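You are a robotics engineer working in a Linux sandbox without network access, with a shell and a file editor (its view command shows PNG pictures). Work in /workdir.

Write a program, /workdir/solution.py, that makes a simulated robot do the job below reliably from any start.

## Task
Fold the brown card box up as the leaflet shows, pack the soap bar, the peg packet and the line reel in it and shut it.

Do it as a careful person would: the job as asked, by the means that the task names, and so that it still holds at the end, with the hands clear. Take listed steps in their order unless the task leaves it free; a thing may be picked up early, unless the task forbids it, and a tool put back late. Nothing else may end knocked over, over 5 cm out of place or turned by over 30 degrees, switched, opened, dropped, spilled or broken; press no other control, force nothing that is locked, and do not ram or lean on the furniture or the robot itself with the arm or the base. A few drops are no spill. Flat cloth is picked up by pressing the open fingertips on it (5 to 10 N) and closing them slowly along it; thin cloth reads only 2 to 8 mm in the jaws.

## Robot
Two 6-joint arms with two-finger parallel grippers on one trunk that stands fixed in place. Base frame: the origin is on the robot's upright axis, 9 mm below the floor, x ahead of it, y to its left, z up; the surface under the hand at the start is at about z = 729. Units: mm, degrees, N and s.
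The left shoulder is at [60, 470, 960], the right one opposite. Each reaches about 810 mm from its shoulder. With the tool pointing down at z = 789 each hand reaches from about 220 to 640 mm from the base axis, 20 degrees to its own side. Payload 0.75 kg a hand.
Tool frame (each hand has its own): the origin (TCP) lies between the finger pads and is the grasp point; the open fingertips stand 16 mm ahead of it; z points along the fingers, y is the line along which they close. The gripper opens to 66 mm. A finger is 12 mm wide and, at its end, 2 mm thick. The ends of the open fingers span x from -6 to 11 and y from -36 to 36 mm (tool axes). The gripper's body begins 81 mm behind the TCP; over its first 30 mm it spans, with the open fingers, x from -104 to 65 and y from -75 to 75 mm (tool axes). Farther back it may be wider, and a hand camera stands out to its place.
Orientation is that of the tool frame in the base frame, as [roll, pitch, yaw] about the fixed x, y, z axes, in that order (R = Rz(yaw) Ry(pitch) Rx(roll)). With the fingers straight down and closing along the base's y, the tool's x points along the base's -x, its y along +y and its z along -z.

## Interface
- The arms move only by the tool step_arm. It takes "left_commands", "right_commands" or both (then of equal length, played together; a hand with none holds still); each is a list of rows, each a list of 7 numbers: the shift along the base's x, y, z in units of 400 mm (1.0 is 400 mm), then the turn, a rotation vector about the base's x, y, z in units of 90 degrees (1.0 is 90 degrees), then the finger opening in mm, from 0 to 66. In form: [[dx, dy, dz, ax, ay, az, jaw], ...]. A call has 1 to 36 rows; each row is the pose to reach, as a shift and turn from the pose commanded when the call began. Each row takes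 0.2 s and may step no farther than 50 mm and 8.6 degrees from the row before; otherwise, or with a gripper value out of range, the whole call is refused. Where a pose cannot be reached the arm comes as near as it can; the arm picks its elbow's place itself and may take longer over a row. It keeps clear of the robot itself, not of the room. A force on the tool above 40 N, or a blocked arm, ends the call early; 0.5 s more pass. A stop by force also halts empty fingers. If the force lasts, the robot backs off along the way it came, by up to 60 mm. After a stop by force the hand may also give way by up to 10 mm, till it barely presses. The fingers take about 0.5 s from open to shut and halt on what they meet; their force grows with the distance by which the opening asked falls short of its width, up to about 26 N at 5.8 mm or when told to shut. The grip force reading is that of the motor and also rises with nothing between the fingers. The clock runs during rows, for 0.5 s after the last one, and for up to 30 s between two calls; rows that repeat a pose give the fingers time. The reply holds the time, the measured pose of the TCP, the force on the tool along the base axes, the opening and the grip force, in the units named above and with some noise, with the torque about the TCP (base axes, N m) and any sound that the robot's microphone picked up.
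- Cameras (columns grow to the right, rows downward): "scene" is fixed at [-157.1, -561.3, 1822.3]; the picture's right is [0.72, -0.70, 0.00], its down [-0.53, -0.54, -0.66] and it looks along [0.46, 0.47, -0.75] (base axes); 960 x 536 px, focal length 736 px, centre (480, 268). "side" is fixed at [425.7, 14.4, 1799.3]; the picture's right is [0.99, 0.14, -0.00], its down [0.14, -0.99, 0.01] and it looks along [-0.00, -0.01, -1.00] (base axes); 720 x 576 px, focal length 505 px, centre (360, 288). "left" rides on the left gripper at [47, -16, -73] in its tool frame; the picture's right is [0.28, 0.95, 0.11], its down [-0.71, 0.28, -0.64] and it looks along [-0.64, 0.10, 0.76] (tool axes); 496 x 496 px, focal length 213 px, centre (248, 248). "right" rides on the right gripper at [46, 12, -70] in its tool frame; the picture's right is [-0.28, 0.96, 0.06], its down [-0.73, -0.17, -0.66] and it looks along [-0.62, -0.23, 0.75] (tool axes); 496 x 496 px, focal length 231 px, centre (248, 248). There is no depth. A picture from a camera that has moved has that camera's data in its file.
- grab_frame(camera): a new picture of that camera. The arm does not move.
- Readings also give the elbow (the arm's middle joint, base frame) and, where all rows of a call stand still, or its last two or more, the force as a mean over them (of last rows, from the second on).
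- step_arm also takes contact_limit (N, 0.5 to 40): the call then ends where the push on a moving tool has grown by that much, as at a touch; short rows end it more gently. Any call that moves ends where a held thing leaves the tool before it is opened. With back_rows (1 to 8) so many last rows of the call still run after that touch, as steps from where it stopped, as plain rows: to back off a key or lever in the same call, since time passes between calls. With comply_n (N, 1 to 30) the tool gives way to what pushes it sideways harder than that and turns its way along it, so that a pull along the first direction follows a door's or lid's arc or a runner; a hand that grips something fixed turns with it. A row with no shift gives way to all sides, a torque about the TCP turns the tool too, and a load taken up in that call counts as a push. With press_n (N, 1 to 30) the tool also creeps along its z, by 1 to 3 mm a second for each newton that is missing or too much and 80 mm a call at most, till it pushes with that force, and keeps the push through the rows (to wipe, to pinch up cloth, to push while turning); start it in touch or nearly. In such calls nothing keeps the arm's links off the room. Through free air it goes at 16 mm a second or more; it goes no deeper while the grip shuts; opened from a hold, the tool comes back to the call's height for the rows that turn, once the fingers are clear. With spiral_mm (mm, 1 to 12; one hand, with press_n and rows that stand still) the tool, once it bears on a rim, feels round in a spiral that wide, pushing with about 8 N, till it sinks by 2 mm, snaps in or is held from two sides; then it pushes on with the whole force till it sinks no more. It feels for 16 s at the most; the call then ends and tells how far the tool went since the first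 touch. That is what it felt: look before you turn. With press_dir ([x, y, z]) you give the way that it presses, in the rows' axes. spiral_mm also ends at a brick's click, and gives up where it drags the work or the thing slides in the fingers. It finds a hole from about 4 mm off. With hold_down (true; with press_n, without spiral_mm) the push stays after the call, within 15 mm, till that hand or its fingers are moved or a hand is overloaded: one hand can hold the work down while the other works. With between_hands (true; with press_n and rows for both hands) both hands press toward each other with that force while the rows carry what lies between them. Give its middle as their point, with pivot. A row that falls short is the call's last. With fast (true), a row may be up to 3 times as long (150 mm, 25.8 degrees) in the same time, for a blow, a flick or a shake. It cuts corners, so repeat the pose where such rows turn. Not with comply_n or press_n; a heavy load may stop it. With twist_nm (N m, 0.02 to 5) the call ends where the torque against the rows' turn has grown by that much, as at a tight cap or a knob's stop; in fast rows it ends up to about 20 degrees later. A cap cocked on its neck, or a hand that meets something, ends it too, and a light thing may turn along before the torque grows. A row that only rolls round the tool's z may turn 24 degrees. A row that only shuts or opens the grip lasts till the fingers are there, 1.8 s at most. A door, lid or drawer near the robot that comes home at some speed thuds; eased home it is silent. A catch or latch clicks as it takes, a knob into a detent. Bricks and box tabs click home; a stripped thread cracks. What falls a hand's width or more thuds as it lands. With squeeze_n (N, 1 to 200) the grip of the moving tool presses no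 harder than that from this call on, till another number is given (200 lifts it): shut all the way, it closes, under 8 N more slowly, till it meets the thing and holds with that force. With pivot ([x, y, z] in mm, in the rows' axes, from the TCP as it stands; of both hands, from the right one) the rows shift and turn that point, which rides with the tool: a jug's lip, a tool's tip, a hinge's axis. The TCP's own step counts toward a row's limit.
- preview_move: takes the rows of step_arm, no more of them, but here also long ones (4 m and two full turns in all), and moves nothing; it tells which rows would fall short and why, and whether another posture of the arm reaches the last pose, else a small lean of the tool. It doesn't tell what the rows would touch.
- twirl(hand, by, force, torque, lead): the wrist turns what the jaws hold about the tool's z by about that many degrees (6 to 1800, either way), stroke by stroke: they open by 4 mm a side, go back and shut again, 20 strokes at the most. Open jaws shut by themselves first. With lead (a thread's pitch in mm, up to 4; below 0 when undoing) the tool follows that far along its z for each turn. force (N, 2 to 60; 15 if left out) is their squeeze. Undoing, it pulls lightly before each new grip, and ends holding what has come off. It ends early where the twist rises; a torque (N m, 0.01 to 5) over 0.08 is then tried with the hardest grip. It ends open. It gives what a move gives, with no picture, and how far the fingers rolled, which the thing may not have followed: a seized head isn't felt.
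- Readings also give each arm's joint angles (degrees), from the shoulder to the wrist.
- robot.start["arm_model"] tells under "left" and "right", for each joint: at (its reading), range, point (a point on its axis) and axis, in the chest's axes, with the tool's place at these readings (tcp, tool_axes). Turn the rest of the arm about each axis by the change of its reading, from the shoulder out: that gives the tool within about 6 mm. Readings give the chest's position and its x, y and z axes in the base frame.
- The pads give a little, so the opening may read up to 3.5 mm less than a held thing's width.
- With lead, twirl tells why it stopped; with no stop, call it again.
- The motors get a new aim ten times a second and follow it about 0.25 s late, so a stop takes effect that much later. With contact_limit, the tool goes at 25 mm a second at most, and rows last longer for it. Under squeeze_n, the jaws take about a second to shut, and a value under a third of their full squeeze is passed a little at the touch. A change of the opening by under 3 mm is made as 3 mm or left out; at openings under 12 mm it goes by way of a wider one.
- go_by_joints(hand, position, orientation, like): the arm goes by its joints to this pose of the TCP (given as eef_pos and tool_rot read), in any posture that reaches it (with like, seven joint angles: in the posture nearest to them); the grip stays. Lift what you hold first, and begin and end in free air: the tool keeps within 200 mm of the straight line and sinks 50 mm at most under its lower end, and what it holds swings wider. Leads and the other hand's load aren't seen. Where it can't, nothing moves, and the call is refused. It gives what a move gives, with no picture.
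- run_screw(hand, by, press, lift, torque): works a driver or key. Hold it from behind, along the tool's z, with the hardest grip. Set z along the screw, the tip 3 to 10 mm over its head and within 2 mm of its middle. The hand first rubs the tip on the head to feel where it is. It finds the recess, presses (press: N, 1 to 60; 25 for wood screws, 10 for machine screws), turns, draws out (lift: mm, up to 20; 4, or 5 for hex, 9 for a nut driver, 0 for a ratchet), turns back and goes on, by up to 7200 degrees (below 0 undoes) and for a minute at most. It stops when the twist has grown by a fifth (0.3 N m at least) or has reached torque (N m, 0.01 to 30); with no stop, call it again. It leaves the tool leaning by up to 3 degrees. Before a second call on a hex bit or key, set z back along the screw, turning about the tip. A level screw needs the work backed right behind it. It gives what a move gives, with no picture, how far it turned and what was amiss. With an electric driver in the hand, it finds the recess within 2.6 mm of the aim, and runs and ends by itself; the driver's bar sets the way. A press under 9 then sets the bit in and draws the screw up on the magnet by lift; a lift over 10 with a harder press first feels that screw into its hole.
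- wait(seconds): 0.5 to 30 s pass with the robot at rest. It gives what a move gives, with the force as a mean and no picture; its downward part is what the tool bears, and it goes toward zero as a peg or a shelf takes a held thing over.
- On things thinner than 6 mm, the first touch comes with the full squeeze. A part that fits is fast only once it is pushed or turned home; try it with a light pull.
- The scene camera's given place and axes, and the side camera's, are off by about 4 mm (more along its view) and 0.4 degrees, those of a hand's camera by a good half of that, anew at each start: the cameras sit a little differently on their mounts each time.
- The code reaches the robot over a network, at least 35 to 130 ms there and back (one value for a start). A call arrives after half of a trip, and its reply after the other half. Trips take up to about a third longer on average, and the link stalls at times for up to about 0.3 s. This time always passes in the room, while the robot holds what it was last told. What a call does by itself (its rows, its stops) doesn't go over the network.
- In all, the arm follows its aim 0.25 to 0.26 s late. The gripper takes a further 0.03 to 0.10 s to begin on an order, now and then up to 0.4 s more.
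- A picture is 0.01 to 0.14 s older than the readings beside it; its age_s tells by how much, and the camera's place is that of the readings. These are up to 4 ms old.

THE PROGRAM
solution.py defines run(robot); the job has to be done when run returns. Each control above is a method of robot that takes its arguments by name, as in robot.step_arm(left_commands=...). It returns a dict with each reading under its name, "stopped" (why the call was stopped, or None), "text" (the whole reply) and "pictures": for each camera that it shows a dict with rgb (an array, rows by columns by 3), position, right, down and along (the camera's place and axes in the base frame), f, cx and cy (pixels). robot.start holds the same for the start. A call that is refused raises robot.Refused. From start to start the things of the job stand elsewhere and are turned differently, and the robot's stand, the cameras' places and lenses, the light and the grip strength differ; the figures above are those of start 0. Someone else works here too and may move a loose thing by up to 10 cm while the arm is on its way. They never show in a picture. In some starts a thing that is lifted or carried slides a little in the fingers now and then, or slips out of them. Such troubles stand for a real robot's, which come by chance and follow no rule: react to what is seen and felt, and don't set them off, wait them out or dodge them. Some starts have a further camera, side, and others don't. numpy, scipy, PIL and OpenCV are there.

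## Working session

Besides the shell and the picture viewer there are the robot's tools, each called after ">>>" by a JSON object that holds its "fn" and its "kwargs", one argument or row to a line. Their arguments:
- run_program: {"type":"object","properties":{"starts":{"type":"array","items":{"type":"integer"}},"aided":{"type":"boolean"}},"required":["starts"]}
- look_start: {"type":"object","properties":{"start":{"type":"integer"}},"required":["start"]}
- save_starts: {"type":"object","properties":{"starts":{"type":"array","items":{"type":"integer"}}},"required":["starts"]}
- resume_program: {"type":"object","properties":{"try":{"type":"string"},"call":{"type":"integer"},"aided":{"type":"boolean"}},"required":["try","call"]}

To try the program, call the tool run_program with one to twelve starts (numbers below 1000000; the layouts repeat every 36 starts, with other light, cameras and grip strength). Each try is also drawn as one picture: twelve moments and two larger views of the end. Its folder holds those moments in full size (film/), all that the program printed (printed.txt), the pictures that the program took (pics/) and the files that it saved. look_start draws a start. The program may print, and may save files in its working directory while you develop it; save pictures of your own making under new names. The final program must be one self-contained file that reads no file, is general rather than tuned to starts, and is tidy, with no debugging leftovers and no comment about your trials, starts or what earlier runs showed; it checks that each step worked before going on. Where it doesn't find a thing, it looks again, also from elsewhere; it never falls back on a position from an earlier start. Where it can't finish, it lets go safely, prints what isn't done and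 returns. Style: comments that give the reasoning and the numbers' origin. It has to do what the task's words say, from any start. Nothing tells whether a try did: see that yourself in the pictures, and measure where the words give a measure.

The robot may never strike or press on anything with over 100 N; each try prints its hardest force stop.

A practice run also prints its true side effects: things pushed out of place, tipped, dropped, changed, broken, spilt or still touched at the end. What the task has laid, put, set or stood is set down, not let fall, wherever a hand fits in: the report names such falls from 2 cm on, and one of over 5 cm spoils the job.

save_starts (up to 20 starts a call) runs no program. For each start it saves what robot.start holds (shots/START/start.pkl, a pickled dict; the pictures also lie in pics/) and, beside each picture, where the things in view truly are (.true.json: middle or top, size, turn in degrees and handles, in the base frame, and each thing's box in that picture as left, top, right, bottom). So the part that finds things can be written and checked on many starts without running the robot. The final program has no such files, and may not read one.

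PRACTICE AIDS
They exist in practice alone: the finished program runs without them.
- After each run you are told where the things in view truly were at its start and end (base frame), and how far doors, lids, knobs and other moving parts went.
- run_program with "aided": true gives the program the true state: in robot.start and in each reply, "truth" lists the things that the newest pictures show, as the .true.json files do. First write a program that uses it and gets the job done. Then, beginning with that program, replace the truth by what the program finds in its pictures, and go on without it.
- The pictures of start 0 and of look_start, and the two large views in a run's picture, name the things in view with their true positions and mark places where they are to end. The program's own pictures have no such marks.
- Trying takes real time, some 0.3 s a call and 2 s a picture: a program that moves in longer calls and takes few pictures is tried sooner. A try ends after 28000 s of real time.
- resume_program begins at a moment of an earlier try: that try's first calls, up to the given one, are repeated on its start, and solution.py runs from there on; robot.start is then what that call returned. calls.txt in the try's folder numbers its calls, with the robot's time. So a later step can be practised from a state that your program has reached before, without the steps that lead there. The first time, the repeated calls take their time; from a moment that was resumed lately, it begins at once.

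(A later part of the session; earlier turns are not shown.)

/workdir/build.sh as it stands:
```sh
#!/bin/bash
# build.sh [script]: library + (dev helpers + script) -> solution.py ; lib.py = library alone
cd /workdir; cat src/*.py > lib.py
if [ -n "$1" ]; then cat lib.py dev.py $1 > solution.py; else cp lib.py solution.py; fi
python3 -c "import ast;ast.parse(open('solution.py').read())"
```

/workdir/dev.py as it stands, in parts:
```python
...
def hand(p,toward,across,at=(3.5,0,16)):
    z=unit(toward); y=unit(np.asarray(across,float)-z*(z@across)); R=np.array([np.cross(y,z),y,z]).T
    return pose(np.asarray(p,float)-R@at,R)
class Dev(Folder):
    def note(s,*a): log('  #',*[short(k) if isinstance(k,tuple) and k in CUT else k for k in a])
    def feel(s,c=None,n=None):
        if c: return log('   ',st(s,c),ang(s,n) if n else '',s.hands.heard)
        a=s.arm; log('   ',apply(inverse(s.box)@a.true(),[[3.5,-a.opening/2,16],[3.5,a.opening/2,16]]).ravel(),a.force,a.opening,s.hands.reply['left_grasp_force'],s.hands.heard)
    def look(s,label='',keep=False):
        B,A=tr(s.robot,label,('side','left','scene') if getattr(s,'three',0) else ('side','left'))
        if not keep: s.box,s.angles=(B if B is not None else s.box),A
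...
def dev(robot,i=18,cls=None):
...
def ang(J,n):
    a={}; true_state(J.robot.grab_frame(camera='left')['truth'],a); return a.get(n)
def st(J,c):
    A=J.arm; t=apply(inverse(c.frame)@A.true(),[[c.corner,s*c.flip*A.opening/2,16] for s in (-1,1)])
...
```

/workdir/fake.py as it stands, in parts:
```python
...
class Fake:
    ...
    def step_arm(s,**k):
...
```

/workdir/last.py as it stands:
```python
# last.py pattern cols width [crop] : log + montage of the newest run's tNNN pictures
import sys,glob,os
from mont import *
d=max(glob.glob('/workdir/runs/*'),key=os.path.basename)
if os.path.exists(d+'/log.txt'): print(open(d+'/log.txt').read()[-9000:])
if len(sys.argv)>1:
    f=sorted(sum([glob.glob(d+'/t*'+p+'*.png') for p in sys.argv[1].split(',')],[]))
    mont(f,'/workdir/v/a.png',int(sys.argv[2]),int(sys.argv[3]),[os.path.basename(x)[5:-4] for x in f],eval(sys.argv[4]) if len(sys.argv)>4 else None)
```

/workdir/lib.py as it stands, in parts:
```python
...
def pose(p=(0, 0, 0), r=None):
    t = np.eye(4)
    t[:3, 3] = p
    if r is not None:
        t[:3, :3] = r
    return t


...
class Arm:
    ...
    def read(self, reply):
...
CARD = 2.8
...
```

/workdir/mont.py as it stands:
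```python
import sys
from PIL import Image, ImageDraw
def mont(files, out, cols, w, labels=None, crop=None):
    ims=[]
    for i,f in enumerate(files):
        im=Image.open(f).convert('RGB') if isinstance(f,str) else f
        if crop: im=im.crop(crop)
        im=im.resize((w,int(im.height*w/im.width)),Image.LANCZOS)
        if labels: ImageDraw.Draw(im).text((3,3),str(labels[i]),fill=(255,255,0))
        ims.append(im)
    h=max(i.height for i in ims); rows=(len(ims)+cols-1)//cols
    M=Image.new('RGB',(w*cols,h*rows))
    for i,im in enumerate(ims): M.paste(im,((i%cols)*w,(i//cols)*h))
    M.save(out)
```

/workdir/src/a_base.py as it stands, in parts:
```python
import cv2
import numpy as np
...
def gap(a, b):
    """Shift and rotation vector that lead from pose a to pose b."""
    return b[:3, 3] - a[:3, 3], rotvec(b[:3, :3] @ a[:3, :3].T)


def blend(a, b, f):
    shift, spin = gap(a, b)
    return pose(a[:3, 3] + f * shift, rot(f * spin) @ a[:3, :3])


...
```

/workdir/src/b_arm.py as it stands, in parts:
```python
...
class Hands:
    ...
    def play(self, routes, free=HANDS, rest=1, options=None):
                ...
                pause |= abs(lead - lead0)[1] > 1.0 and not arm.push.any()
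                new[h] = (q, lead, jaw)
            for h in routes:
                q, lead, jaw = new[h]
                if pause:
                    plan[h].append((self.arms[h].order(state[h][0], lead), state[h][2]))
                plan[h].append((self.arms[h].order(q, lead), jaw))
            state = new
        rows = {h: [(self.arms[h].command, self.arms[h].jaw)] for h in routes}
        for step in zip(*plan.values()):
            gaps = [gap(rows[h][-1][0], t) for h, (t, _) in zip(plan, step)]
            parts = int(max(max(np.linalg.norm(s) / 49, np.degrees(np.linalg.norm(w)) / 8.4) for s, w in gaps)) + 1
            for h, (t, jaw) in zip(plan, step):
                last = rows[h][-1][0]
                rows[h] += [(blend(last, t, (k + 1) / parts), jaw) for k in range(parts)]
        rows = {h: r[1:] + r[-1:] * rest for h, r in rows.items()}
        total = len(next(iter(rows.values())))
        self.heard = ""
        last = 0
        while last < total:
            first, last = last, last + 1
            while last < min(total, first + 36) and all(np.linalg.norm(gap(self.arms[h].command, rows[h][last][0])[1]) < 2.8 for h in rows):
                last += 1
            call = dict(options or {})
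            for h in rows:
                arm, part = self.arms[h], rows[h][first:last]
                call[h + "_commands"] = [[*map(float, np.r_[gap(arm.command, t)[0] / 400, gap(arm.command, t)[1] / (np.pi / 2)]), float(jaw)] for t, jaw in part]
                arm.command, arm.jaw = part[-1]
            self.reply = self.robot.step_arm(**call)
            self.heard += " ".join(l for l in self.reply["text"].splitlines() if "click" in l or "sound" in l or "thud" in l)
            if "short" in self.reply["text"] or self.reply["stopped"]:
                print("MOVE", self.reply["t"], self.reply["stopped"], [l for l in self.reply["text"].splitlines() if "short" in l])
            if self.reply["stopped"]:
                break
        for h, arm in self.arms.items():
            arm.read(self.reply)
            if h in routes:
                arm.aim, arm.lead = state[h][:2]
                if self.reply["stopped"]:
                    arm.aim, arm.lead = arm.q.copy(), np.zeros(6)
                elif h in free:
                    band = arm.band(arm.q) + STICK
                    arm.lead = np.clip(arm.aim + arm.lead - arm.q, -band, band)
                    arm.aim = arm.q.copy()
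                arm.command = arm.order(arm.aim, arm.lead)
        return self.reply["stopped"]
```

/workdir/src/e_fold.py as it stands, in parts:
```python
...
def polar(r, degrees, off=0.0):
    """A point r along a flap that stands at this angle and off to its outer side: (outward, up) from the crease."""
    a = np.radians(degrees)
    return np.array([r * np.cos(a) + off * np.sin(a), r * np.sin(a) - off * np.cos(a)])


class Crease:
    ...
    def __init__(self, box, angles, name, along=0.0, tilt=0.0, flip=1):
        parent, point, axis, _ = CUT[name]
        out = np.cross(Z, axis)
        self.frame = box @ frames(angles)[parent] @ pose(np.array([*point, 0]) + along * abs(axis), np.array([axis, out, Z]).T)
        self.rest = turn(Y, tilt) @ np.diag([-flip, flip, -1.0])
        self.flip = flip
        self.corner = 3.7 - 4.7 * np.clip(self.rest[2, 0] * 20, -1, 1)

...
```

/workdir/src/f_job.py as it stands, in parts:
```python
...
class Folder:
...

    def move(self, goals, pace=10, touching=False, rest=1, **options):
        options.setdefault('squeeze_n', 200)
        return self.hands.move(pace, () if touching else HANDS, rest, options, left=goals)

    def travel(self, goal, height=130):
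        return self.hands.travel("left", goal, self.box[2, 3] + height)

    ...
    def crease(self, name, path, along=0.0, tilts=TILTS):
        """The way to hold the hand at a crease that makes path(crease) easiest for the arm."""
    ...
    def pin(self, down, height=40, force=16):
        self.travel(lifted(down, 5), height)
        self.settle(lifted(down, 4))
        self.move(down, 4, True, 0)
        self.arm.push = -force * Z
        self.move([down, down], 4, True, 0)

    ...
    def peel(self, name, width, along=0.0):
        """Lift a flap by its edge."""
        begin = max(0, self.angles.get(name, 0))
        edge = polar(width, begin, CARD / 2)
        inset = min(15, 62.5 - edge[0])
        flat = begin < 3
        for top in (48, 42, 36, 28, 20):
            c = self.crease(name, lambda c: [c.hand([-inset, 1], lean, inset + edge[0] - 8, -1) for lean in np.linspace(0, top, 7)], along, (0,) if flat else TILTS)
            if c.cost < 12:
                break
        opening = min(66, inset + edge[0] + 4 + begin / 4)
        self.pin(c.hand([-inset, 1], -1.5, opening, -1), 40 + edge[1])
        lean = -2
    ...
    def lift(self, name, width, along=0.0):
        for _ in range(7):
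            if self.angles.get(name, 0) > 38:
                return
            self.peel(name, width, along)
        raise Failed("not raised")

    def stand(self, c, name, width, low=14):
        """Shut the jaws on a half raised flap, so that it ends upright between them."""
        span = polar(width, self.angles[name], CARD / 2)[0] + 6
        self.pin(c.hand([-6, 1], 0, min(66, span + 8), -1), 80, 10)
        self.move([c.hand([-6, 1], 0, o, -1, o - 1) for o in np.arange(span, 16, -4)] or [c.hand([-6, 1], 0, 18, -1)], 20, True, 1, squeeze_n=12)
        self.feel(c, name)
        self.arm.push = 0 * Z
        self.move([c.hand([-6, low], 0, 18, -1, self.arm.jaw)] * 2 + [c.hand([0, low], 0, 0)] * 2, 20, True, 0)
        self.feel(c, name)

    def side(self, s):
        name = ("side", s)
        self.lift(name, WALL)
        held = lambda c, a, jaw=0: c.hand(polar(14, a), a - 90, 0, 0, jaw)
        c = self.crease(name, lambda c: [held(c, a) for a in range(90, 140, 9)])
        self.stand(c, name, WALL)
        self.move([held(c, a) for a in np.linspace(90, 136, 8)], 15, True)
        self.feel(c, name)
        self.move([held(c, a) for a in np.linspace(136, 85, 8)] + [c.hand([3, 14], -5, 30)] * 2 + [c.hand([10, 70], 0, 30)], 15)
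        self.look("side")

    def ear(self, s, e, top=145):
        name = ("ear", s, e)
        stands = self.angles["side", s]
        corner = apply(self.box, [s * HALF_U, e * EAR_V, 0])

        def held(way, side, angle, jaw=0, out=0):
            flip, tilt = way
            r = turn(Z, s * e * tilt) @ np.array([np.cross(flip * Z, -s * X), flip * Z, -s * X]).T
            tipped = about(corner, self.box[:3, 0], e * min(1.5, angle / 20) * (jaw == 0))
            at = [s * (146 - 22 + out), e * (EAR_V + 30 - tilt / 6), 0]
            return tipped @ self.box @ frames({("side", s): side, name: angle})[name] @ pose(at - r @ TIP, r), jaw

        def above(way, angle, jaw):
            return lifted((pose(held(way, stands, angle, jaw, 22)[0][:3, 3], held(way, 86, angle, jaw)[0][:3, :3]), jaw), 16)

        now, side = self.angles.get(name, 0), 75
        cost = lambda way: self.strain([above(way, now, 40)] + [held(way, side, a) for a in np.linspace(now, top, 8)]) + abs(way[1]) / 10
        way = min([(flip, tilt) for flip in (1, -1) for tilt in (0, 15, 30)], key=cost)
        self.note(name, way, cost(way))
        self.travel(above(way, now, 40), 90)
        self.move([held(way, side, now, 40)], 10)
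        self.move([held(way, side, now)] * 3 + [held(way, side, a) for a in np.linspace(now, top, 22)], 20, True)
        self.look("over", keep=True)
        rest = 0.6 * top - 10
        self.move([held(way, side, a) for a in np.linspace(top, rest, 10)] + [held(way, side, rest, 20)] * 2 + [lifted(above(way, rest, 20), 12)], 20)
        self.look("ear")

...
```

```bash
cd /workdir
python3 - <<'E'
s=open('src/e_fold.py').read()
s=s.replace("np.array([*point, 0]) + along * abs(axis)","np.array([*point, 0]) + along * abs(axis) + 3.4 * out * (name == \"top\")")
open('src/e_fold.py','w').write(s)
s=open('src/f_job.py').read()
s=s.replace("begin = max(0, self.angles.get(name, 0))","begin = max(0, self.angle(name))")
s=s.replace("if self.angles.get(name, 0) > 38","if self.angle(name) > 38")
s=s.replace("span = polar(width, self.angles[name], CARD / 2)[0] + 6","span = polar(width, self.angle(name), CARD / 2)[0] + 6")
s=s.replace("    def move(self, goals",'''    def angle(self, name):
        return self.angles.get(name, 0) + (name == "top") * self.angles.get("inner", 0)

    def move(self, goals''',1)
a=s.index("    def side("); b=s.index("    def ear(")
s=s[:a]+'''    def fold(self, name, width, along=0.0):
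        self.lift(name, width, along)
        held = lambda c, a, jaw=0: c.hand(polar(14, a), a - 90, 0, 0, jaw)
        c = self.crease(name, lambda c: [held(c, a) for a in range(90, 140, 9)], along)
        self.stand(c, name, width)
        self.move([held(c, a) for a in np.linspace(90, 136, 8)], 15, True)
        self.feel(c, name)
        self.move([held(c, a) for a in np.linspace(136, 85, 8)] + [c.hand([3, 14], -5, 30)] * 2 + [c.hand([10, 70], 0, 30)], 15)
        self.look("folded")

    def pinch(self, name, width, inset, top, last, along=0.0, force=18):
        """Pin behind a standing flap, roll over it and shut the jaws, so that the outer finger lays it over."""
        edge = polar(width, self.angle(name), CARD / 2)
        c = self.crease(name, lambda c: [c.hand([-inset, 1], lean, 50, -1) for lean in np.linspace(0, top, 7)], along)
        first = min(inset, 62 - max(edge[0], 2))
        self.travel(c.hand([-first, edge[1] + 10], 0, 66, -1), edge[1] + 40)
        self.move([c.hand([-first, edge[1] - 12], 0, 66, -1), c.hand([-inset, 6], 0, 66, -1)])
        self.pin(c.hand([-inset, 1], 0, 66, -1), 0, force)
        self.feel(c, name)
        for f in (0.5, 1):
            self.move([c.hand([-inset, 1], top * f, 66, -1)], 20, True, 0)
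            self.feel(c, name)
        for f in (0.25, 0.5, 0.75, 1):
            self.move([c.hand([-inset, 1], top, 66 + f * (last - 66), -1)], 3, True, 1)
            self.feel(c, name)
        self.look("pinched", keep=True)
        self.move([c.hand([-inset, 1], top, 66, -1), c.hand([-inset, 1], 5, 66, -1)], 10, True, 0)
        self.arm.push = 0 * Z
        self.move([c.hand([-inset, 6], 5, 66, -1), c.hand([-35, 20], 0, 66, -1), c.hand([-35, 70], 0, 66, -1)], 15)
        self.look("free")

'''+s[b:]
open('src/f_job.py','w').write(s)
s=open('dev.py').read()
s=s.replace("return a.get(n)\n","return a.get(n) if n not in('top','front') else [a.get(k) for k in('front','top','inner')]\n")
open('dev.py','w').write(s)
E
cat > x/f1.py <<'E'
def main(robot):
    J=dev(robot); J.look('begin')
    if J.fake:
        J.box=pose([418,327,720]); J.look=lambda l,keep=False:J.angles.update({n:{'free':47}.get(l,70) for n in (('side',1),('side',-1),'top')}); J.look('')
    for s in (1,-1): J.ear(s,-1)
    J.fold('top',53.1)
E
./build.sh x/f1.py; python3 fake.py 18; cat /tmp/fk/log.txt | tail
```

```text
18 ok 16 57
0 begin [391.9  46.  720. ] yaw -3.8 tilt 0 
  # e+- (1, 0) 6.651964182626678
  # e-- (1, 30) 3.0
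  # crease top 0.1 (0, -1)
    in -11.7,-14.1 out 4.8,-14.5 (-71.8) F [ 1.1 -0.5  0. ] o 16.476839279693284 g 0.1 [-0.0, -0.0, -0.0] 
    in -0.1,14.0 out -0.1,14.0 (90.3) F [ 1.1 -0.5  0. ] o 0.0 g 0.1 [-0.0, -0.0, -0.0] 
    in -10.1,9.7 out -10.1,9.7 (136.0) F [ 1.1 -0.5  0. ] o 0.0 g 0.1 [-0.0, -0.0, -0.0] 
```

>>> {"fn": "resume_program", "kwargs": {
  "try": "040_start18",
  "call": 142,
  "aided": true
}}

```text
start 18: the program ran to its end; ended at 360 s after 72 calls; force stops 0; side effects: none; picture: runs/041_start18/film.png
truly, at the start (base frame, mm): brown card box middle [392.0, 46.0, 720.0], turned -4.0 degrees; soap bar middle [319.0, -212.0, 734.0], turned 91.0 degrees; brown card box inside top [392.0, 48.0, 721.0], turned -4.0 degrees; peg packet middle [422.0, -238.0, 734.0], turned -42.0 degrees; line reel middle [489.0, -291.0, 734.0], turned 123.0 degrees; small white tray middle [406.0, -248.0, 725.0], turned -103.0 degrees; brown card box inner wall middle [381.0, -126.0, 720.0], turned to -0.0 degrees (shut 90.0, open 0.0); brown card box left side middle [270.0, 54.0, 720.0], turned to 0.0 degrees (shut 90.0, open 0.0); brown card box wall top middle [382.0, -97.0, 720.0], turned to -0.0 degrees (shut 90.0, open 0.0); brown card box back wall middle [399.0, 161.0, 720.0], turned to -0.0 degrees (shut 90.0, open 0.0); brown card box left back ear middle [278.0, 168.0, 720.0], turned to 0.0 degrees (shut 90.0, open 0.0); brown card box front wall middle [384.0, -69.0, 720.0], turned to -0.0 degrees (shut 90.0, open 0.0); brown card box left front ear middle [263.0, -61.0, 720.0], turned to -0.0 degrees (shut 90.0, open 0.0); brown card box right side middle [514.0, 38.0, 720.0], turned to 0.0 degrees (shut 90.0, open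 0.0); brown card box right front ear middle [506.0, -77.0, 720.0], turned to -0.0 degrees (shut 90.0, open 0.0); brown card box right back ear middle [521.0, 152.0, 720.0], turned to 0.0 degrees (shut 90.0, open 0.0)
truly, at the end (base frame, mm): brown card box middle [428.0, 358.0, 720.0], turned -8.0 degrees; soap bar middle [319.0, -212.0, 734.0], turned 91.0 degrees; brown card box inside top [428.0, 360.0, 722.0], turned -8.0 degrees; peg packet middle [422.0, -238.0, 734.0], turned -42.0 degrees; line reel middle [489.0, -291.0, 734.0], turned 123.0 degrees; brown card box inner wall middle [404.0, 189.0, 729.0], turned to 2.0 degrees (shut 90.0, open 0.0); brown card box wall top middle [407.0, 216.0, 721.0], turned to 16.3 degrees (shut 90.0, open 0.0); brown card box front wall middle [412.0, 244.0, 720.0], turned to -1.1 degrees (shut 90.0, open 0.0); brown card box right front ear middle [493.0, 253.0, 754.0], turned to 72.2 degrees (shut 90.0, open 0.0); brown card box left front ear middle [338.0, 278.0, 754.0], turned to 76.9 degrees (shut 90.0, open 0.0); brown card box right side middle [532.0, 343.0, 744.0], turned to 69.3 degrees (shut 90.0, open 0.0); brown card box left side middle [324.0, 373.0, 744.0], turned to 70.7 degrees (shut 90.0, open 0.0); small white tray middle [406.0, -248.0, 725.0], turned -103.0 degrees; brown card box right back ear middle [520.0, 438.0, 753.0], turned to 75.7 degrees (shut 90.0, open 0.0); brown card box left back ear middle [363.0, 461.0, 753.0], turned to 76.6 degrees (shut 90.0, open 0.0); brown card box back wall middle [444.0, 471.0, 720.0], turned to 0.2 degrees (shut 90.0, open 0.0)
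truly, parts that move: brown card box inner wall turns from 90 (shut) to 0 (open) degrees: -0 at the start, -0.2 to 16.7 on the way, 2 at the end; brown card box left side turns from 90 (shut) to 0 (open) degrees: 0 at the start, 0 to 77.1 on the way, 70.7 at the end; brown card box wall top turns from 90 (shut) to 0 (open) degrees: -0 at the start, -0 to 80.8 on the way, 16.3 at the end; brown card box back wall turns from 90 (shut) to 0 (open) degrees: -0 at the start, -0.6 to 0.6 on the way, 0.2 at the end; brown card box left back ear turns from 90 (shut) to 0 (open) degrees: 0 at the start, 0 to 145.6 on the way, 76.6 at the end; brown card box front wall turns from 90 (shut) to 0 (open) degrees: -0 at the start, -3 to 0.8 on the way, -1.1 at the end; brown card box left front ear turns from 90 (shut) to 0 (open) degrees: -0 at the start, -0 to 144.6 on the way, 76.9 at the end; brown card box right side turns from 90 (shut) to 0 (open) degrees: 0 at the start, 0 to 73.9 on the way, 69.3 at the end
MOVE 336.7 stopped in row 1 (left hand): the held thing left the tool; the commanded pose is now the measured one []
```

```bash
cd /workdir && python3 last.py
```

```text
resumed 236_65_85_163 [235.8  64.5  84.7 163. ]
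142 begin [417.7 327.  720. ] yaw -0.6 tilt 0 front=0.7 s-=70.7 w-=1.2 e-+=77.2 s+=69.1 e++=76.1
  # e+- (1, 0) 6.474085460862035
147 over [429.  342.4 721. ] yaw -8.0 tilt 0 s-=70.4 w-=1.2? e-+=77.0 s+=72.4 e+-=135.7 e++=76.1
150 ear [428.4 339.4 719.9] yaw -7.9 tilt 0 s-=70.4 w-=1.2? e-+=77.0 s+=69.4 e+-=72.6 e++=76.1
  # e-- (1, 30) 3.0
155 over [427.1 340.5 720.2] yaw -7.6 tilt 0 s-=76.9 w-=1.2? e--=144.6 e-+=77.0 s+=69.4 e+-=72.6 e++=76.1
158 ear [427.6 340.6 719.8] yaw -7.8 tilt 0 s-=70.9 w-=1.2? e--=77.4 e-+=77.0 s+=69.4 e+-=72.6 e++=76.1
  # crease top 0.2 (0, -1)
  # -3.1
    in -5.6,1.0 out 51.8,-1.9 (-2.1) F [ 6.4 -8.2 14.6] o 57.5 g 7.1  
    in -2.2,2.9 out 32.6,41.5 (51.8) F [ 2.6 -7.6 19.6] o 52.0 g 9.1 [-0.1, 35.8, 16.7] 
171 free [428.3 346.2 719.9] yaw -7.8 tilt 0 top=13.0 inner=1.4 s-=70.8 w-=1.2? e--=77.2 e-+=77.0 s+=69.3 e+-=72.5 e++=76.0
  # crease top 0.2 (0, -1)
    in -10.2,1.1 out 48.5,-0.9 (-1.1) F [ 4.4 -5.4 20.5] o 58.8 g 9.0  
    in -6.7,3.3 out 27.8,41.8 (56.3) F [ 1.1 -5.5 21.3] o 51.7 g 5.5 [-0.1, 53.0, 16.6] 
184 free [428.8 353.1 719.8] yaw -8.0 tilt 0 top=22.6 inner=2.8 s-=70.8 w-=1.2? e--=77.1 e-+=76.9 s+=69.3 e+-=72.4 e++=75.9
  # crease top 0.2 (0, -1)
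    in -14.6,1.2 out 44.1,-1.0 (-1.3) F [ 4.9 -4.5 20.6] o 58.8 g 7.3  
    in -10.9,3.4 out 15.9,32.3 (63.8) F [ 3.6 -1.8 19.7] o 39.4 g 0.0 [-0.0, 79.9, 16.1] 
197 free [428.8 353.  719.8] yaw -8.0 tilt 0 top=80.8 inner=15.4 s-=70.8 w-=1.2? e--=77.1 e-+=76.9 s+=69.3 e+-=72.4 e++=75.9
  # crease top 0.4 (0, -1)
    in -9.6,1.7 out 6.4,1.5 (13.6) F [-5.3  7.9 18.2] o 16.0 g 0.1 [-3.0, 2.4, -0.0] 
    in -1.3,10.7 out -1.3,10.7 (97.1) F [ 8.1 -6.  -4.9] o 0.0 g 25.5 [-1.1, 16.3, 2.0] 
    in -11.5,7.1 out -11.5,7.1 (148.3) F [-6.4  1.5  4.4] o 0.0 g 25.6 [-1.1, 16.3, 2.0] 
212 folded [427.9 357.9 720.2] yaw -8.2 tilt 0 front=-1.1 top=16.3 inner=2.0 s-=70.7 w-=1.2? e--=76.9 e-+=76.6 s+=69.3 e+-=72.2 e++=75.7
```

```bash
cd /workdir
python3 - <<'E'
s=open('src/b_arm.py').read()
a=s.index("        rows = {h: [(self.arms[h].command, self.arms[h].jaw)] for h in routes}"); b=s.index("        for h, arm in self.arms.items():\n            arm.read(self.reply)")
s=s[:a]+'''        self.heard = ""
        steps = [dict(zip(plan, step)) for step in zip(*plan.values())]
        steps += steps[-1:] * rest
        while steps:
            steps = steps[self.send(steps, options or {}):]
            if self.reply["stopped"] and "left the tool" not in self.reply["stopped"]:
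                break
'''+s[b:]
s+='''    def send(self, steps, options):
        """Play as many of the steps as one call holds; tell how many are done."""
        last = {h: self.arms[h].command for h in steps[0]}
        rows = []
        for i, step in enumerate(steps):
            gaps = [gap(last[h], t) for h, (t, _) in step.items()]
            parts = int(max(max(np.linalg.norm(s) / 49, np.degrees(np.linalg.norm(w)) / 8.4) for s, w in gaps)) + 1
            if rows and (len(rows) + parts > 36 or any(np.linalg.norm(gap(self.arms[h].command, t)[1]) > 2.8 for h, (t, _) in step.items())):
                break
            rows += [(i, {h: (blend(last[h], t, (k + 1) / parts), jaw) for h, (t, jaw) in step.items()}) for k in range(parts)]
            last = {h: t for h, (t, _) in step.items()}
        call = dict(options)
        for h in last:
            arm = self.arms[h]
            call[h + "_commands"] = [[*map(float, np.concatenate(gap(arm.command, row[h][0])) / np.repeat([400, np.pi / 2], 3)), float(row[h][1])] for _, row in rows]
            arm.command, arm.jaw = rows[-1][1][h]
        self.reply = self.robot.step_arm(**call)
        self.heard += " ".join(l for l in self.reply["text"].splitlines() if "click" in l or "sound" in l or "thud" in l)
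        if "short" in self.reply["text"] or self.reply["stopped"]:
            print("MOVE", self.reply["t"], self.reply["stopped"], [l for l in self.reply["text"].splitlines() if "short" in l])
        if not self.reply["stopped"]:
            return rows[-1][0] + 1
        number = re.search(r"row (\\d+)", self.reply["stopped"])
        done, row = rows[min(len(rows), int(number[1])) - 1 if number else -1]
        for h in last:
            arm = self.arms[h]
            arm.read(self.reply)
            arm.command, arm.jaw = arm.reading, row[h][1]
        return done + 1

'''
s=s.replace("        return self.reply[\"stopped\"]\n\n    def send","        return self.reply[\"stopped\"]\n\n    def send")
open('src/b_arm.py','w').write(s)
s=open('src/a_base.py').read()
s=s.replace("import cv2","import re\n\nimport cv2",1)
open('src/a_base.py','w').write(s)
E
cat > x/f1.py <<'E'
def main(robot):
    J=dev(robot); J.look('begin')
    if J.fake:
        J.box=pose([418,327,720]); J.look=lambda l,keep=False:J.angles.update({n:{'free':47}.get(l,70) for n in (('side',1),('side',-1),'top')}); J.look('')
    J.fold('top',53.1)
    J.pinch('top',53.1,50,30,30)
E
./build.sh x/f1.py; python3 fake.py 18; cat /tmp/fk/log.txt | tail -3
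```

```text
18 ok 22 38
    in -57.9,-19.8 out -15.6,2.9 (169.6) F [ 1.1 -0.5  0. ] o 48.0 g 0.1 [-0.0, -0.0, -0.0] 
    in -57.5,-18.4 out -23.1,0.1 (179.8) F [ 1.1 -0.5  0. ] o 39.0 g 0.1 [-0.0, -0.0, -0.0] 
    in -57.0,-16.9 out -30.6,-2.7 (-175.0) F [ 1.1 -0.5  0. ] o 30.0 g 0.1 [-0.0, -0.0, -0.0] 
```

>>> {"fn": "resume_program", "kwargs": {
  "try": "041_start18",
  "call": 184,
  "aided": true
}}

```text
start 18: the program ran to its end; ended at 398 s after 68 calls; force stops 0; side effects: none; picture: runs/042_start18/film.png
truly, at the start (base frame, mm): brown card box middle [392.0, 46.0, 720.0], turned -4.0 degrees; soap bar middle [319.0, -212.0, 734.0], turned 91.0 degrees; brown card box inside top [392.0, 48.0, 721.0], turned -4.0 degrees; peg packet middle [422.0, -238.0, 734.0], turned -42.0 degrees; line reel middle [489.0, -291.0, 734.0], turned 123.0 degrees; small white tray middle [406.0, -248.0, 725.0], turned -103.0 degrees; brown card box inner wall middle [381.0, -126.0, 720.0], turned to -0.0 degrees (shut 90.0, open 0.0); brown card box left side middle [270.0, 54.0, 720.0], turned to 0.0 degrees (shut 90.0, open 0.0); brown card box wall top middle [382.0, -97.0, 720.0], turned to -0.0 degrees (shut 90.0, open 0.0); brown card box back wall middle [399.0, 161.0, 720.0], turned to -0.0 degrees (shut 90.0, open 0.0); brown card box left back ear middle [278.0, 168.0, 720.0], turned to 0.0 degrees (shut 90.0, open 0.0); brown card box front wall middle [384.0, -69.0, 720.0], turned to -0.0 degrees (shut 90.0, open 0.0); brown card box left front ear middle [263.0, -61.0, 720.0], turned to -0.0 degrees (shut 90.0, open 0.0); brown card box right side middle [514.0, 38.0, 720.0], turned to 0.0 degrees (shut 90.0, open 0.0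); brown card box right front ear middle [506.0, -77.0, 720.0], turned to -0.0 degrees (shut 90.0, open 0.0); brown card box right back ear middle [521.0, 152.0, 720.0], turned to 0.0 degrees (shut 90.0, open 0.0)
truly, at the end (base frame, mm): brown card box middle [422.0, 364.0, 720.0], turned -8.0 degrees; soap bar middle [319.0, -212.0, 734.0], turned 91.0 degrees; brown card box inside top [423.0, 366.0, 721.0], turned -8.0 degrees; peg packet middle [422.0, -238.0, 734.0], turned -42.0 degrees; line reel middle [489.0, -291.0, 734.0], turned 123.0 degrees; brown card box inner wall middle [401.0, 216.0, 750.0], turned to 5.0 degrees (shut 90.0, open 0.0); brown card box wall top middle [402.0, 224.0, 723.0], turned to 67.8 degrees (shut 90.0, open 0.0); brown card box front wall middle [406.0, 251.0, 720.0], turned to 0.0 degrees (shut 90.0, open 0.0); brown card box right front ear middle [487.0, 259.0, 754.0], turned to 72.6 degrees (shut 90.0, open 0.0); brown card box left front ear middle [332.0, 284.0, 753.0], turned to 77.3 degrees (shut 90.0, open 0.0); brown card box right side middle [527.0, 349.0, 744.0], turned to 69.1 degrees (shut 90.0, open 0.0); brown card box left side middle [318.0, 379.0, 744.0], turned to 70.6 degrees (shut 90.0, open 0.0); brown card box right back ear middle [515.0, 445.0, 754.0], turned to 75.5 degrees (shut 90.0, open 0.0); small white tray middle [406.0, -248.0, 725.0], turned -103.0 degrees; brown card box left back ear middle [358.0, 467.0, 753.0], turned to 76.5 degrees (shut 90.0, open 0.0); brown card box back wall middle [439.0, 478.0, 720.0], turned to -0.1 degrees (shut 90.0, open 0.0)
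truly, parts that move: brown card box inner wall turns from 90 (shut) to 0 (open) degrees: -0 at the start, -0.2 to 16.7 on the way, 5 at the end; brown card box left side turns from 90 (shut) to 0 (open) degrees: 0 at the start, 0 to 76.9 on the way, 70.6 at the end; brown card box wall top turns from 90 (shut) to 0 (open) degrees: -0 at the start, -0 to 127.5 on the way, 67.8 at the end; brown card box back wall turns from 90 (shut) to 0 (open) degrees: -0 at the start, -0.2 to 1 on the way, -0.1 at the end; brown card box left back ear turns from 90 (shut) to 0 (open) degrees: 0 at the start, 0 to 77.2 on the way, 76.5 at the end; brown card box front wall turns from 90 (shut) to 0 (open) degrees: -0 at the start, -0.1 to 9.6 on the way, 0 at the end; brown card box left front ear turns from 90 (shut) to 0 (open) degrees: -0 at the start, -0 to 144.6 on the way, 77.3 at the end; brown card box right side turns from 90 (shut) to 0 (open) degrees: 0 at the start, 0 to 72.4 on the way, 69.1 at the end
```

```bash
cd /workdir && python3 last.py left 4 400
```

```text
resumed 317_82_39_154 [317.1  81.9  38.6 154.1]
184 begin [428.8 353.1 719.8] yaw -8.0 tilt 0 top=22.6 inner=2.8 s-=70.8 e--=77.1 e-+=76.9 s+=69.3 e+-=72.4 e++=75.9
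  # crease top 0.2 (0, -1)
    in -12.6,1.2 out 44.8,-0.8 (-1.0) F [ 0.2 -1.2 23.1] o 57.5 g 9.2  
    in -8.9,3.7 out 22.4,37.7 (59.3) F [-0.9 -4.8 22.1] o 46.2 g 5.0 [-0.1, 67.3, 16.2] 
197 free [430.3 360.7 719.9] yaw -8.1 tilt 0 top=31.2 inner=4.3 s-=70.8 e--=76.9 e-+=76.7 s+=69.3 e+-=72.3 e++=75.7
  # crease top 0.2 (0, -1)
    in -13.7,1.4 out 35.2,-0.5 (-0.7) F [ 3.2 -1.6 17.9] o 49.0 g 3.4  
    in -13.5,2.5 out 8.7,25.5 (71.1) F [-0.5  2.4 22. ] o 32.0 g 0.1 [-0.0, 93.2, 14.1] 
210 free [426.  361.7 719.9] yaw -8.1 tilt 0 top=45.1 inner=4.4 s-=70.7 e--=76.9 e-+=76.6 s+=69.3 e+-=72.2 e++=75.7
  # crease top 0.2 (0, -1)
    in -7.1,1.6 out 15.0,1.6 (6.1) F [ 3.9 -2.5 12.7] o 22.1 g 0.7 [-0.0, 61.7, 7.4] 
    in -2.2,11.7 out -0.2,11.7 (91.1) F [ 7.5 -6.5 -6.2] o 2.0 g 32.4 [6.6, 78.3, 4.9] 
    in -8.9,10.9 out -7.3,12.6 (120.0) F [-6.5 -0.1  9.7] o 2.4 g 32.7 [9.6, 114.2, 12.1] 
225 folded [423.2 360.2 719.9] yaw -7.9 tilt 0 front=1.0 top=61.0 inner=4.9 s-=70.6 e--=77.2 e-+=76.5 s+=69.1 e+-=72.5 e++=75.6
  # crease top 0.1 (0, -1)
    in -50.1,1.8 out 15.5,1.8 (6.8) F [-0.6 -0.6 20.6] o 65.6 g 0.0 [-0.0, 60.9, 4.9] 
    in -49.9,1.7 out 13.3,18.3 (54.0) F [ 4.  -2.8 18.5] o 65.3 g 0.1 [0.0, 74.0, 5.7] 
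    in -50.0,2.5 out 6.3,34.2 (79.5) F [ 0.3 -0.2 24.2] o 64.6 g 0.1 [0.0, 83.8, 7.0] 
    in -49.2,2.4 out -0.6,30.4 (91.1) F [ 4.8 -1.8 23.6] o 56.1 g 0.0 [0.0, 91.5, 8.8] 
    in -48.3,2.3 out -8.2,25.2 (108.1) F [ 1.4 -2.9 21.8] o 46.2 g 0.1 [0.0, 100.2, 10.1] 
    in -47.7,2.3 out -14.4,21.5 (123.9) F [ 0.2 -4.  22. ] o 38.4 g 0.1 [0.0, 110.1, 11.1] 
    in -46.8,2.3 out -20.9,17.3 (140.4) F [-0.5 -4.9 24.2] o 29.9 g 0.1 [0.0, 127.4, 11.8] 
246 pinched [423.2 361.7 720.1] yaw -8.0 tilt 0 top=127.5 inner=11.7 s-=70.6 e--=81.9 e-+=76.5 s+=69.1 e+-=81.9 e++=75.5
250 free [422.4 364.2 720. ] yaw -8.3 tilt 0 top=67.8 inner=5.0 s-=70.6 e--=77.3 e-+=76.5 s+=69.1 e+-=72.6 e++=75.5
```

```bash
cd /workdir
python3 - <<'E'
s=open('src/e_fold.py').read()
s=s.replace(" + 3.4 * out * (name == \"top\")","")
open('src/e_fold.py','w').write(s)
s=open('src/f_job.py').read()
s=s.replace("inset = min(15, 62.5 - edge[0])","inset = min(2.5 if name == \"inner\" else 15, 62.5 - edge[0])")
s=s.replace(" + (name == \"top\") * self.angles.get(\"inner\", 0)","")
a=s.index("    def fold("); b=s.index("    def ear(")
a0=s.index("    def stand(")
s=s[:a0]+'''    def fold(self, name, width, most, along=0.0):
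        self.lift(name, width, along)
        for _ in range(3):
            if self.angle(name) > 0.6 * most - 13:
                return
            self.lay(name, width, most, along)

    def lay(self, name, width, most, along=0.0):
        """Pin behind a half raised flap; shut and roll the jaws so that the outer finger lays it over."""
        begin = self.angle(name)
        edge = polar(width, begin, CARD / 2)
        inset = min(59 - max(edge[0], 2), 42)

        def course(top):
            end = min(most, 90 + top + np.degrees(np.arcsin(min(1, (inset * np.cos(np.radians(top)) - 2) / (width + 2)))))
            for angle in np.linspace(begin, end, 16):
                lean = top * np.clip((angle - 65) / (end - 75), 0, 1)
                line = polar(1, lean)
                if angle - lean < 90:
                    yield angle, lean, (polar(width, angle, CARD / 2) + [inset, -CARD / 2]) @ line
                else:
                    normal = polar(0, angle, 1)
                    yield angle, lean, (CARD / 2 - normal @ [-inset, CARD / 2]) / (normal @ line)

        top = next((t for t in range(18, 46, 3) if list(course(t))[-1][0] > most - 1), 45)
        while True:
            c = self.crease(name, lambda c: [c.hand([-inset, 1], lean, o, -1) for _, lean, o in list(course(top))[::3]], along)
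            if c.cost < 12 or top < 20:
                break
            top -= 6
        steps = list(course(top))
        self.note(inset, top, steps[-1])
        self.pin(c.hand([-inset, 1], 0, min(66, steps[0][2] + 10), -1), edge[1] + 30, 14)
        self.move([c.hand([-inset, 1], lean, o, -1) for _, lean, o in steps], 20, True, 1, squeeze_n=14)
        self.feel(c, name)
        back = [step for step in steps[::-2] if step[0] > 0.6 * steps[-1][0]]
        self.move([c.hand([-inset, 1], lean, o, -1) for _, lean, o in back] + [c.hand([-inset, 1], back[-1][1], 66, -1)], 20, True, 0)
        self.arm.push = 0 * Z
        self.move([c.hand([-inset, 8], back[-1][1], 66, -1), c.hand([-min(inset, 28), 25], 0, 66, -1)], 15)
        self.look("laid")

'''+s[b:]
open('src/f_job.py','w').write(s)
s=open('dev.py').read()
s=s.replace("not in('top','front')","not in('top','front','inner')")
open('dev.py','w').write(s)
E
cat > x/f1.py <<'E'
def main(robot):
    J=dev(robot); J.look('begin')
    if J.fake:
        J.box=pose([418,327,720]); J.look=lambda l,keep=False:J.angles.update({n:{'free':47}.get(l,70) for n in (('side',1),('side',-1),'inner')}); J.look('free')
    J.fold('inner',49.7,168)
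    for i in range(2): J.peel('front',59.3)
E
./build.sh x/f1.py; python3 fake.py 18; cat /tmp/fk/log.txt | head -8
```

```text
18 ok 37 64
0 begin [391.9  46.  720. ] yaw -3.8 tilt 0 
  # crease inner 0.3 (0, -1)
  # 24.080786322626984 45 (np.float64(151.89812814628527), np.float64(45.0), np.float64(12.02737957504692))
    in -30.7,-13.8 out -21.9,-5.6 (-165.7) F [ 1.1 -0.5  0. ] o 12.02737957504692 g 0.1 [-0.0, -0.0, -0.0] 
  # crease inner 0.0 (0, -1)
  # 40.686029207613984 45 (np.float64(166.18363860250605), np.float64(45.0), np.float64(11.404594495895571))
    in -47.0,-13.3 out -38.6,-5.5 (-171.9) F [ 1.1 -0.5  0. ] o 11.404594495895571 g 0.1 [-0.0, -0.0, -0.0] 
  # crease inner 0.0 (0, -1)
```

>>> {"fn": "resume_program", "kwargs": {
  "try": "041_start18",
  "call": 158,
  "aided": true
}}

```text
start 18: the program ran to its end; ended at 410 s after 96 calls; force stops 0; side effects: none; picture: runs/043_start18/film.png
truly, at the start (base frame, mm): brown card box middle [392.0, 46.0, 720.0], turned -4.0 degrees; soap bar middle [319.0, -212.0, 734.0], turned 91.0 degrees; brown card box inside top [392.0, 48.0, 721.0], turned -4.0 degrees; peg packet middle [422.0, -238.0, 734.0], turned -42.0 degrees; line reel middle [489.0, -291.0, 734.0], turned 123.0 degrees; small white tray middle [406.0, -248.0, 725.0], turned -103.0 degrees; brown card box inner wall middle [381.0, -126.0, 720.0], turned to -0.0 degrees (shut 90.0, open 0.0); brown card box left side middle [270.0, 54.0, 720.0], turned to 0.0 degrees (shut 90.0, open 0.0); brown card box wall top middle [382.0, -97.0, 720.0], turned to -0.0 degrees (shut 90.0, open 0.0); brown card box back wall middle [399.0, 161.0, 720.0], turned to -0.0 degrees (shut 90.0, open 0.0); brown card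 box left back ear middle [278.0, 168.0, 720.0], turned to 0.0 degrees (shut 90.0, open 0.0); brown card box front wall middle [384.0, -69.0, 720.0], turned to -0.0 degrees (shut 90.0, open 0.0); brown card box left front ear middle [263.0, -61.0, 720.0], turned to -0.0 degrees (shut 90.0, open 0.0); brown card box right side middle [514.0, 38.0, 720.0], turned to 0.0 degrees (shut 90.0, open 0.0); brown card box right front ear middle [506.0, -77.0, 720.0], turned to -0.0 degrees (shut 90.0, open 0.0); brown card box right back ear middle [521.0, 152.0, 720.0], turned to 0.0 degrees (shut 90.0, open 0.0)
truly, at the end (base frame, mm): brown card box middle [429.0, 375.0, 720.0], turned -9.0 degrees; soap bar middle [319.0, -212.0, 734.0], turned 91.0 degrees; brown card box inside top [430.0, 377.0, 721.0], turned -9.0 degrees; peg packet middle [422.0, -238.0, 734.0], turned -42.0 degrees; line reel middle [489.0, -291.0, 734.0], turned 123.0 degrees; brown card box inner wall middle [410.0, 252.0, 775.0], turned to 82.6 degrees (shut 90.0, open 0.0); brown card box wall top middle [409.0, 243.0, 750.0], turned to 1.5 degrees (shut 90.0, open 0.0); brown card box front wall middle [412.0, 266.0, 734.0], turned to 34.1 degrees (shut 90.0, open 0.0); brown card box right front ear middle [498.0, 269.0, 756.0], turned to 72.6 degrees (shut 90.0, open 0.0); brown card box left front ear middle [337.0, 296.0, 754.0], turned to 77.3 degrees (shut 90.0, open 0.0); brown card box right side middle [537.0, 359.0, 742.0], turned to 60.8 degrees (shut 90.0, open 0.0); brown card box left side middle [325.0, 392.0, 744.0], turned to 68.1 degrees (shut 90.0, open 0.0); brown card box right back ear middle [527.0, 454.0, 756.0], turned to 75.6 degrees (shut 90.0, open 0.0); brown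 card box left back ear middle [364.0, 479.0, 754.0], turned to 76.6 degrees (shut 90.0, open 0.0); brown card box back wall middle [447.0, 489.0, 720.0], turned to -0.0 degrees (shut 90.0, open 0.0); small white tray middle [406.0, -248.0, 725.0], turned -103.0 degrees
truly, parts that move: brown card box inner wall turns from 90 (shut) to 0 (open) degrees: -0 at the start, -0 to 154.9 on the way, 82.6 at the end; brown card box left side turns from 90 (shut) to 0 (open) degrees: 0 at the start, 0 to 76.9 on the way, 68.1 at the end; brown card box wall top turns from 90 (shut) to 0 (open) degrees: -0 at the start, -0.2 to 13.9 on the way, 1.5 at the end; brown card box back wall turns from 90 (shut) to 0 (open) degrees: -0 at the start, -0.2 to 0.6 on the way, -0 at the end; brown card box left back ear turns from 90 (shut) to 0 (open) degrees: 0 at the start, 0 to 77.2 on the way, 76.6 at the end; brown card box front wall turns from 90 (shut) to 0 (open) degrees: -0 at the start, -0.1 to 73.1 on the way, 34.1 at the end; brown card box left front ear turns from 90 (shut) to 0 (open) degrees: -0 at the start, -0 to 144.6 on the way, 77.3 at the end; brown card box right side turns from 90 (shut) to 0 (open) degrees: 0 at the start, 0 to 72.4 on the way, 60.8 at the end
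```

```bash
cd /workdir && python3 last.py left 4 400
```

```text
resumed 276_67_52_163 [276.1  66.6  51.8 163.2]
158 begin [427.6 340.6 719.8] yaw -7.8 tilt 0 s-=70.9 e--=77.4 e-+=77.0 s+=69.4 e+-=72.6 e++=76.1
  # crease inner 0.2 (0, -1)
  # -3.3
    in 1.0,1.1 out 48.3,-1.3 (-1.6) F [ 6.3 -9.  13.7] o 47.3 g 8.0  
    in 0.5,3.0 out 32.3,36.6 (48.6) F [-3.5 -0.9 25.8] o 46.2 g 4.9 [-0.1, 5.7, 44.0] 
171 free [429.  345.  719.9] yaw -8.1 tilt 0 inner=17.6 s-=70.8 e--=77.2 e-+=76.9 s+=69.3 e+-=72.5 e++=76.0
  # crease inner 0.2 (0, -1)
    in -2.5,1.3 out 46.4,-0.4 (-0.5) F [ 5.1 -6.3 16.1] o 49.0 g 5.8  
    in -2.7,3.0 out 27.9,36.2 (52.3) F [-3.   0.5 23.3] o 45.2 g 7.9 [-0.1, 5.1, 65.7] 
184 free [430.1 347.6 719.9] yaw -8.0 tilt 0 inner=31.0 s-=70.8 e--=77.0 e-+=76.8 s+=69.3 e+-=72.3 e++=75.8
  # crease inner 0.2 (0, -1)
    in -0.5,1.3 out 35.5,-0.0 (-0.1) F [ 3.  -2.  17.8] o 36.0 g 4.3  
    in -1.2,3.0 out 20.0,25.0 (51.3) F [ 0.4 -0.6 20.4] o 30.6 g 0.0 [-0.1, 6.7, 88.1] 
194 free [429.6 348.1 719.9] yaw -8.3 tilt 0 top=0.8 inner=43.9 s-=70.7 e--=76.9 e-+=76.7 s+=69.3 e+-=72.2 e++=75.8
  # crease inner 2.1 (0, -1)
  # 22.217847189901434 45 (np.float64(150.37832041273097), np.float64(45.0), np.float64(11.579185932531647))
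    in -18.2,2.9 out -10.8,10.3 (136.3) F [-5.  -1.6 22.1] o 10.5 g 0.2 [-0.0, 9.2, 138.6] 
205 laid [429.8 353.2 719.9] yaw -8.6 tilt 0 top=1.3 inner=71.6 s-=70.7 e--=76.9 e-+=76.7 s+=69.3 e+-=72.5 e++=75.7
  # crease inner 11.1 (0, -1)
  # 41.983816447426705 45 (np.float64(167.38004597372503), np.float64(45.0), np.float64(10.90162182808934))
    in -38.5,3.3 out -31.5,10.3 (161.8) F [-6.  -2.6 21.5] o 9.9 g 0.0 [0.0, 13.9, 154.8] 
217 laid [429.4 356.9 720. ] yaw -8.7 tilt 0 top=1.5 inner=81.7 s-=70.0 e--=77.2 e-+=76.7 s+=60.8 e+-=72.5 e++=75.7
  # crease inner 13.8 (0, -1)
  # crease inner 0.1 (0, -1)
  # 42 39 (np.float64(165.34545913074905), np.float64(39.0), np.float64(13.248533465014718))
    in -37.5,3.5 out -28.3,11.0 (158.7) F [-3.8 -2.9 21.1] o 11.9 g 0.1 [-0.0, 10.7, 154.9] 
229 laid [427.9 362.  720. ] yaw -8.6 tilt 0 top=1.5 inner=86.0 s-=69.7 e--=77.2 e-+=76.6 s+=60.8 e+-=72.5 e++=75.7
  # crease front 0.0 (0, -1)
  # -2.9
    in 2.9,1.6 out 58.2,-0.9 (-0.9) F [ 4.3 -7.6 16.5] o 55.4 g 8.0  
    in 1.1,3.9 out 38.3,44.0 (49.0) F [-7.2 -5.  25.8] o 54.7 g 6.8 [49.1, 3.8, 93.3] 
242 free [428.1 368.3 720. ] yaw -8.7 tilt 0 front=21.3 top=1.5 inner=86.4 s-=69.7 e--=77.1 e-+=76.6 s+=60.8 e+-=72.6 e++=75.7
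  # crease front 0.2 (0, -1)
    in -6.7,1.6 out 51.7,-0.6 (-0.7) F [ 1.5 -1.4 21.1] o 58.5 g 6.9  
    in -1.5,3.6 out 32.1,40.0 (51.3) F [-6.7 -6.  22.4] o 49.6 g 7.0 [72.7, 1.5, 82.1] 
252 free [429.3 375.4 719.9] yaw -8.8 tilt 0 front=34.1 top=1.5 inner=82.6 s-=68.1 e--=77.3 e-+=76.6 s+=60.8 e+-=72.6 e++=75.6
```

```bash
cd /workdir && ls runs/043_start18/pics | tail -8; python3 -c "
from mont import *
import glob
f=sorted(glob.glob('runs/043_start18/pics/*left*.png'))[-6:]+sorted(glob.glob('runs/043_start18/film/*.png'))[-2:]
mont(f,'v/a.png',4,450,None,None)"
```

```text
288_left.json
288_left.png
296_left.json
296_left.png
298_side.json
298_side.png
299_left.json
299_left.png
```

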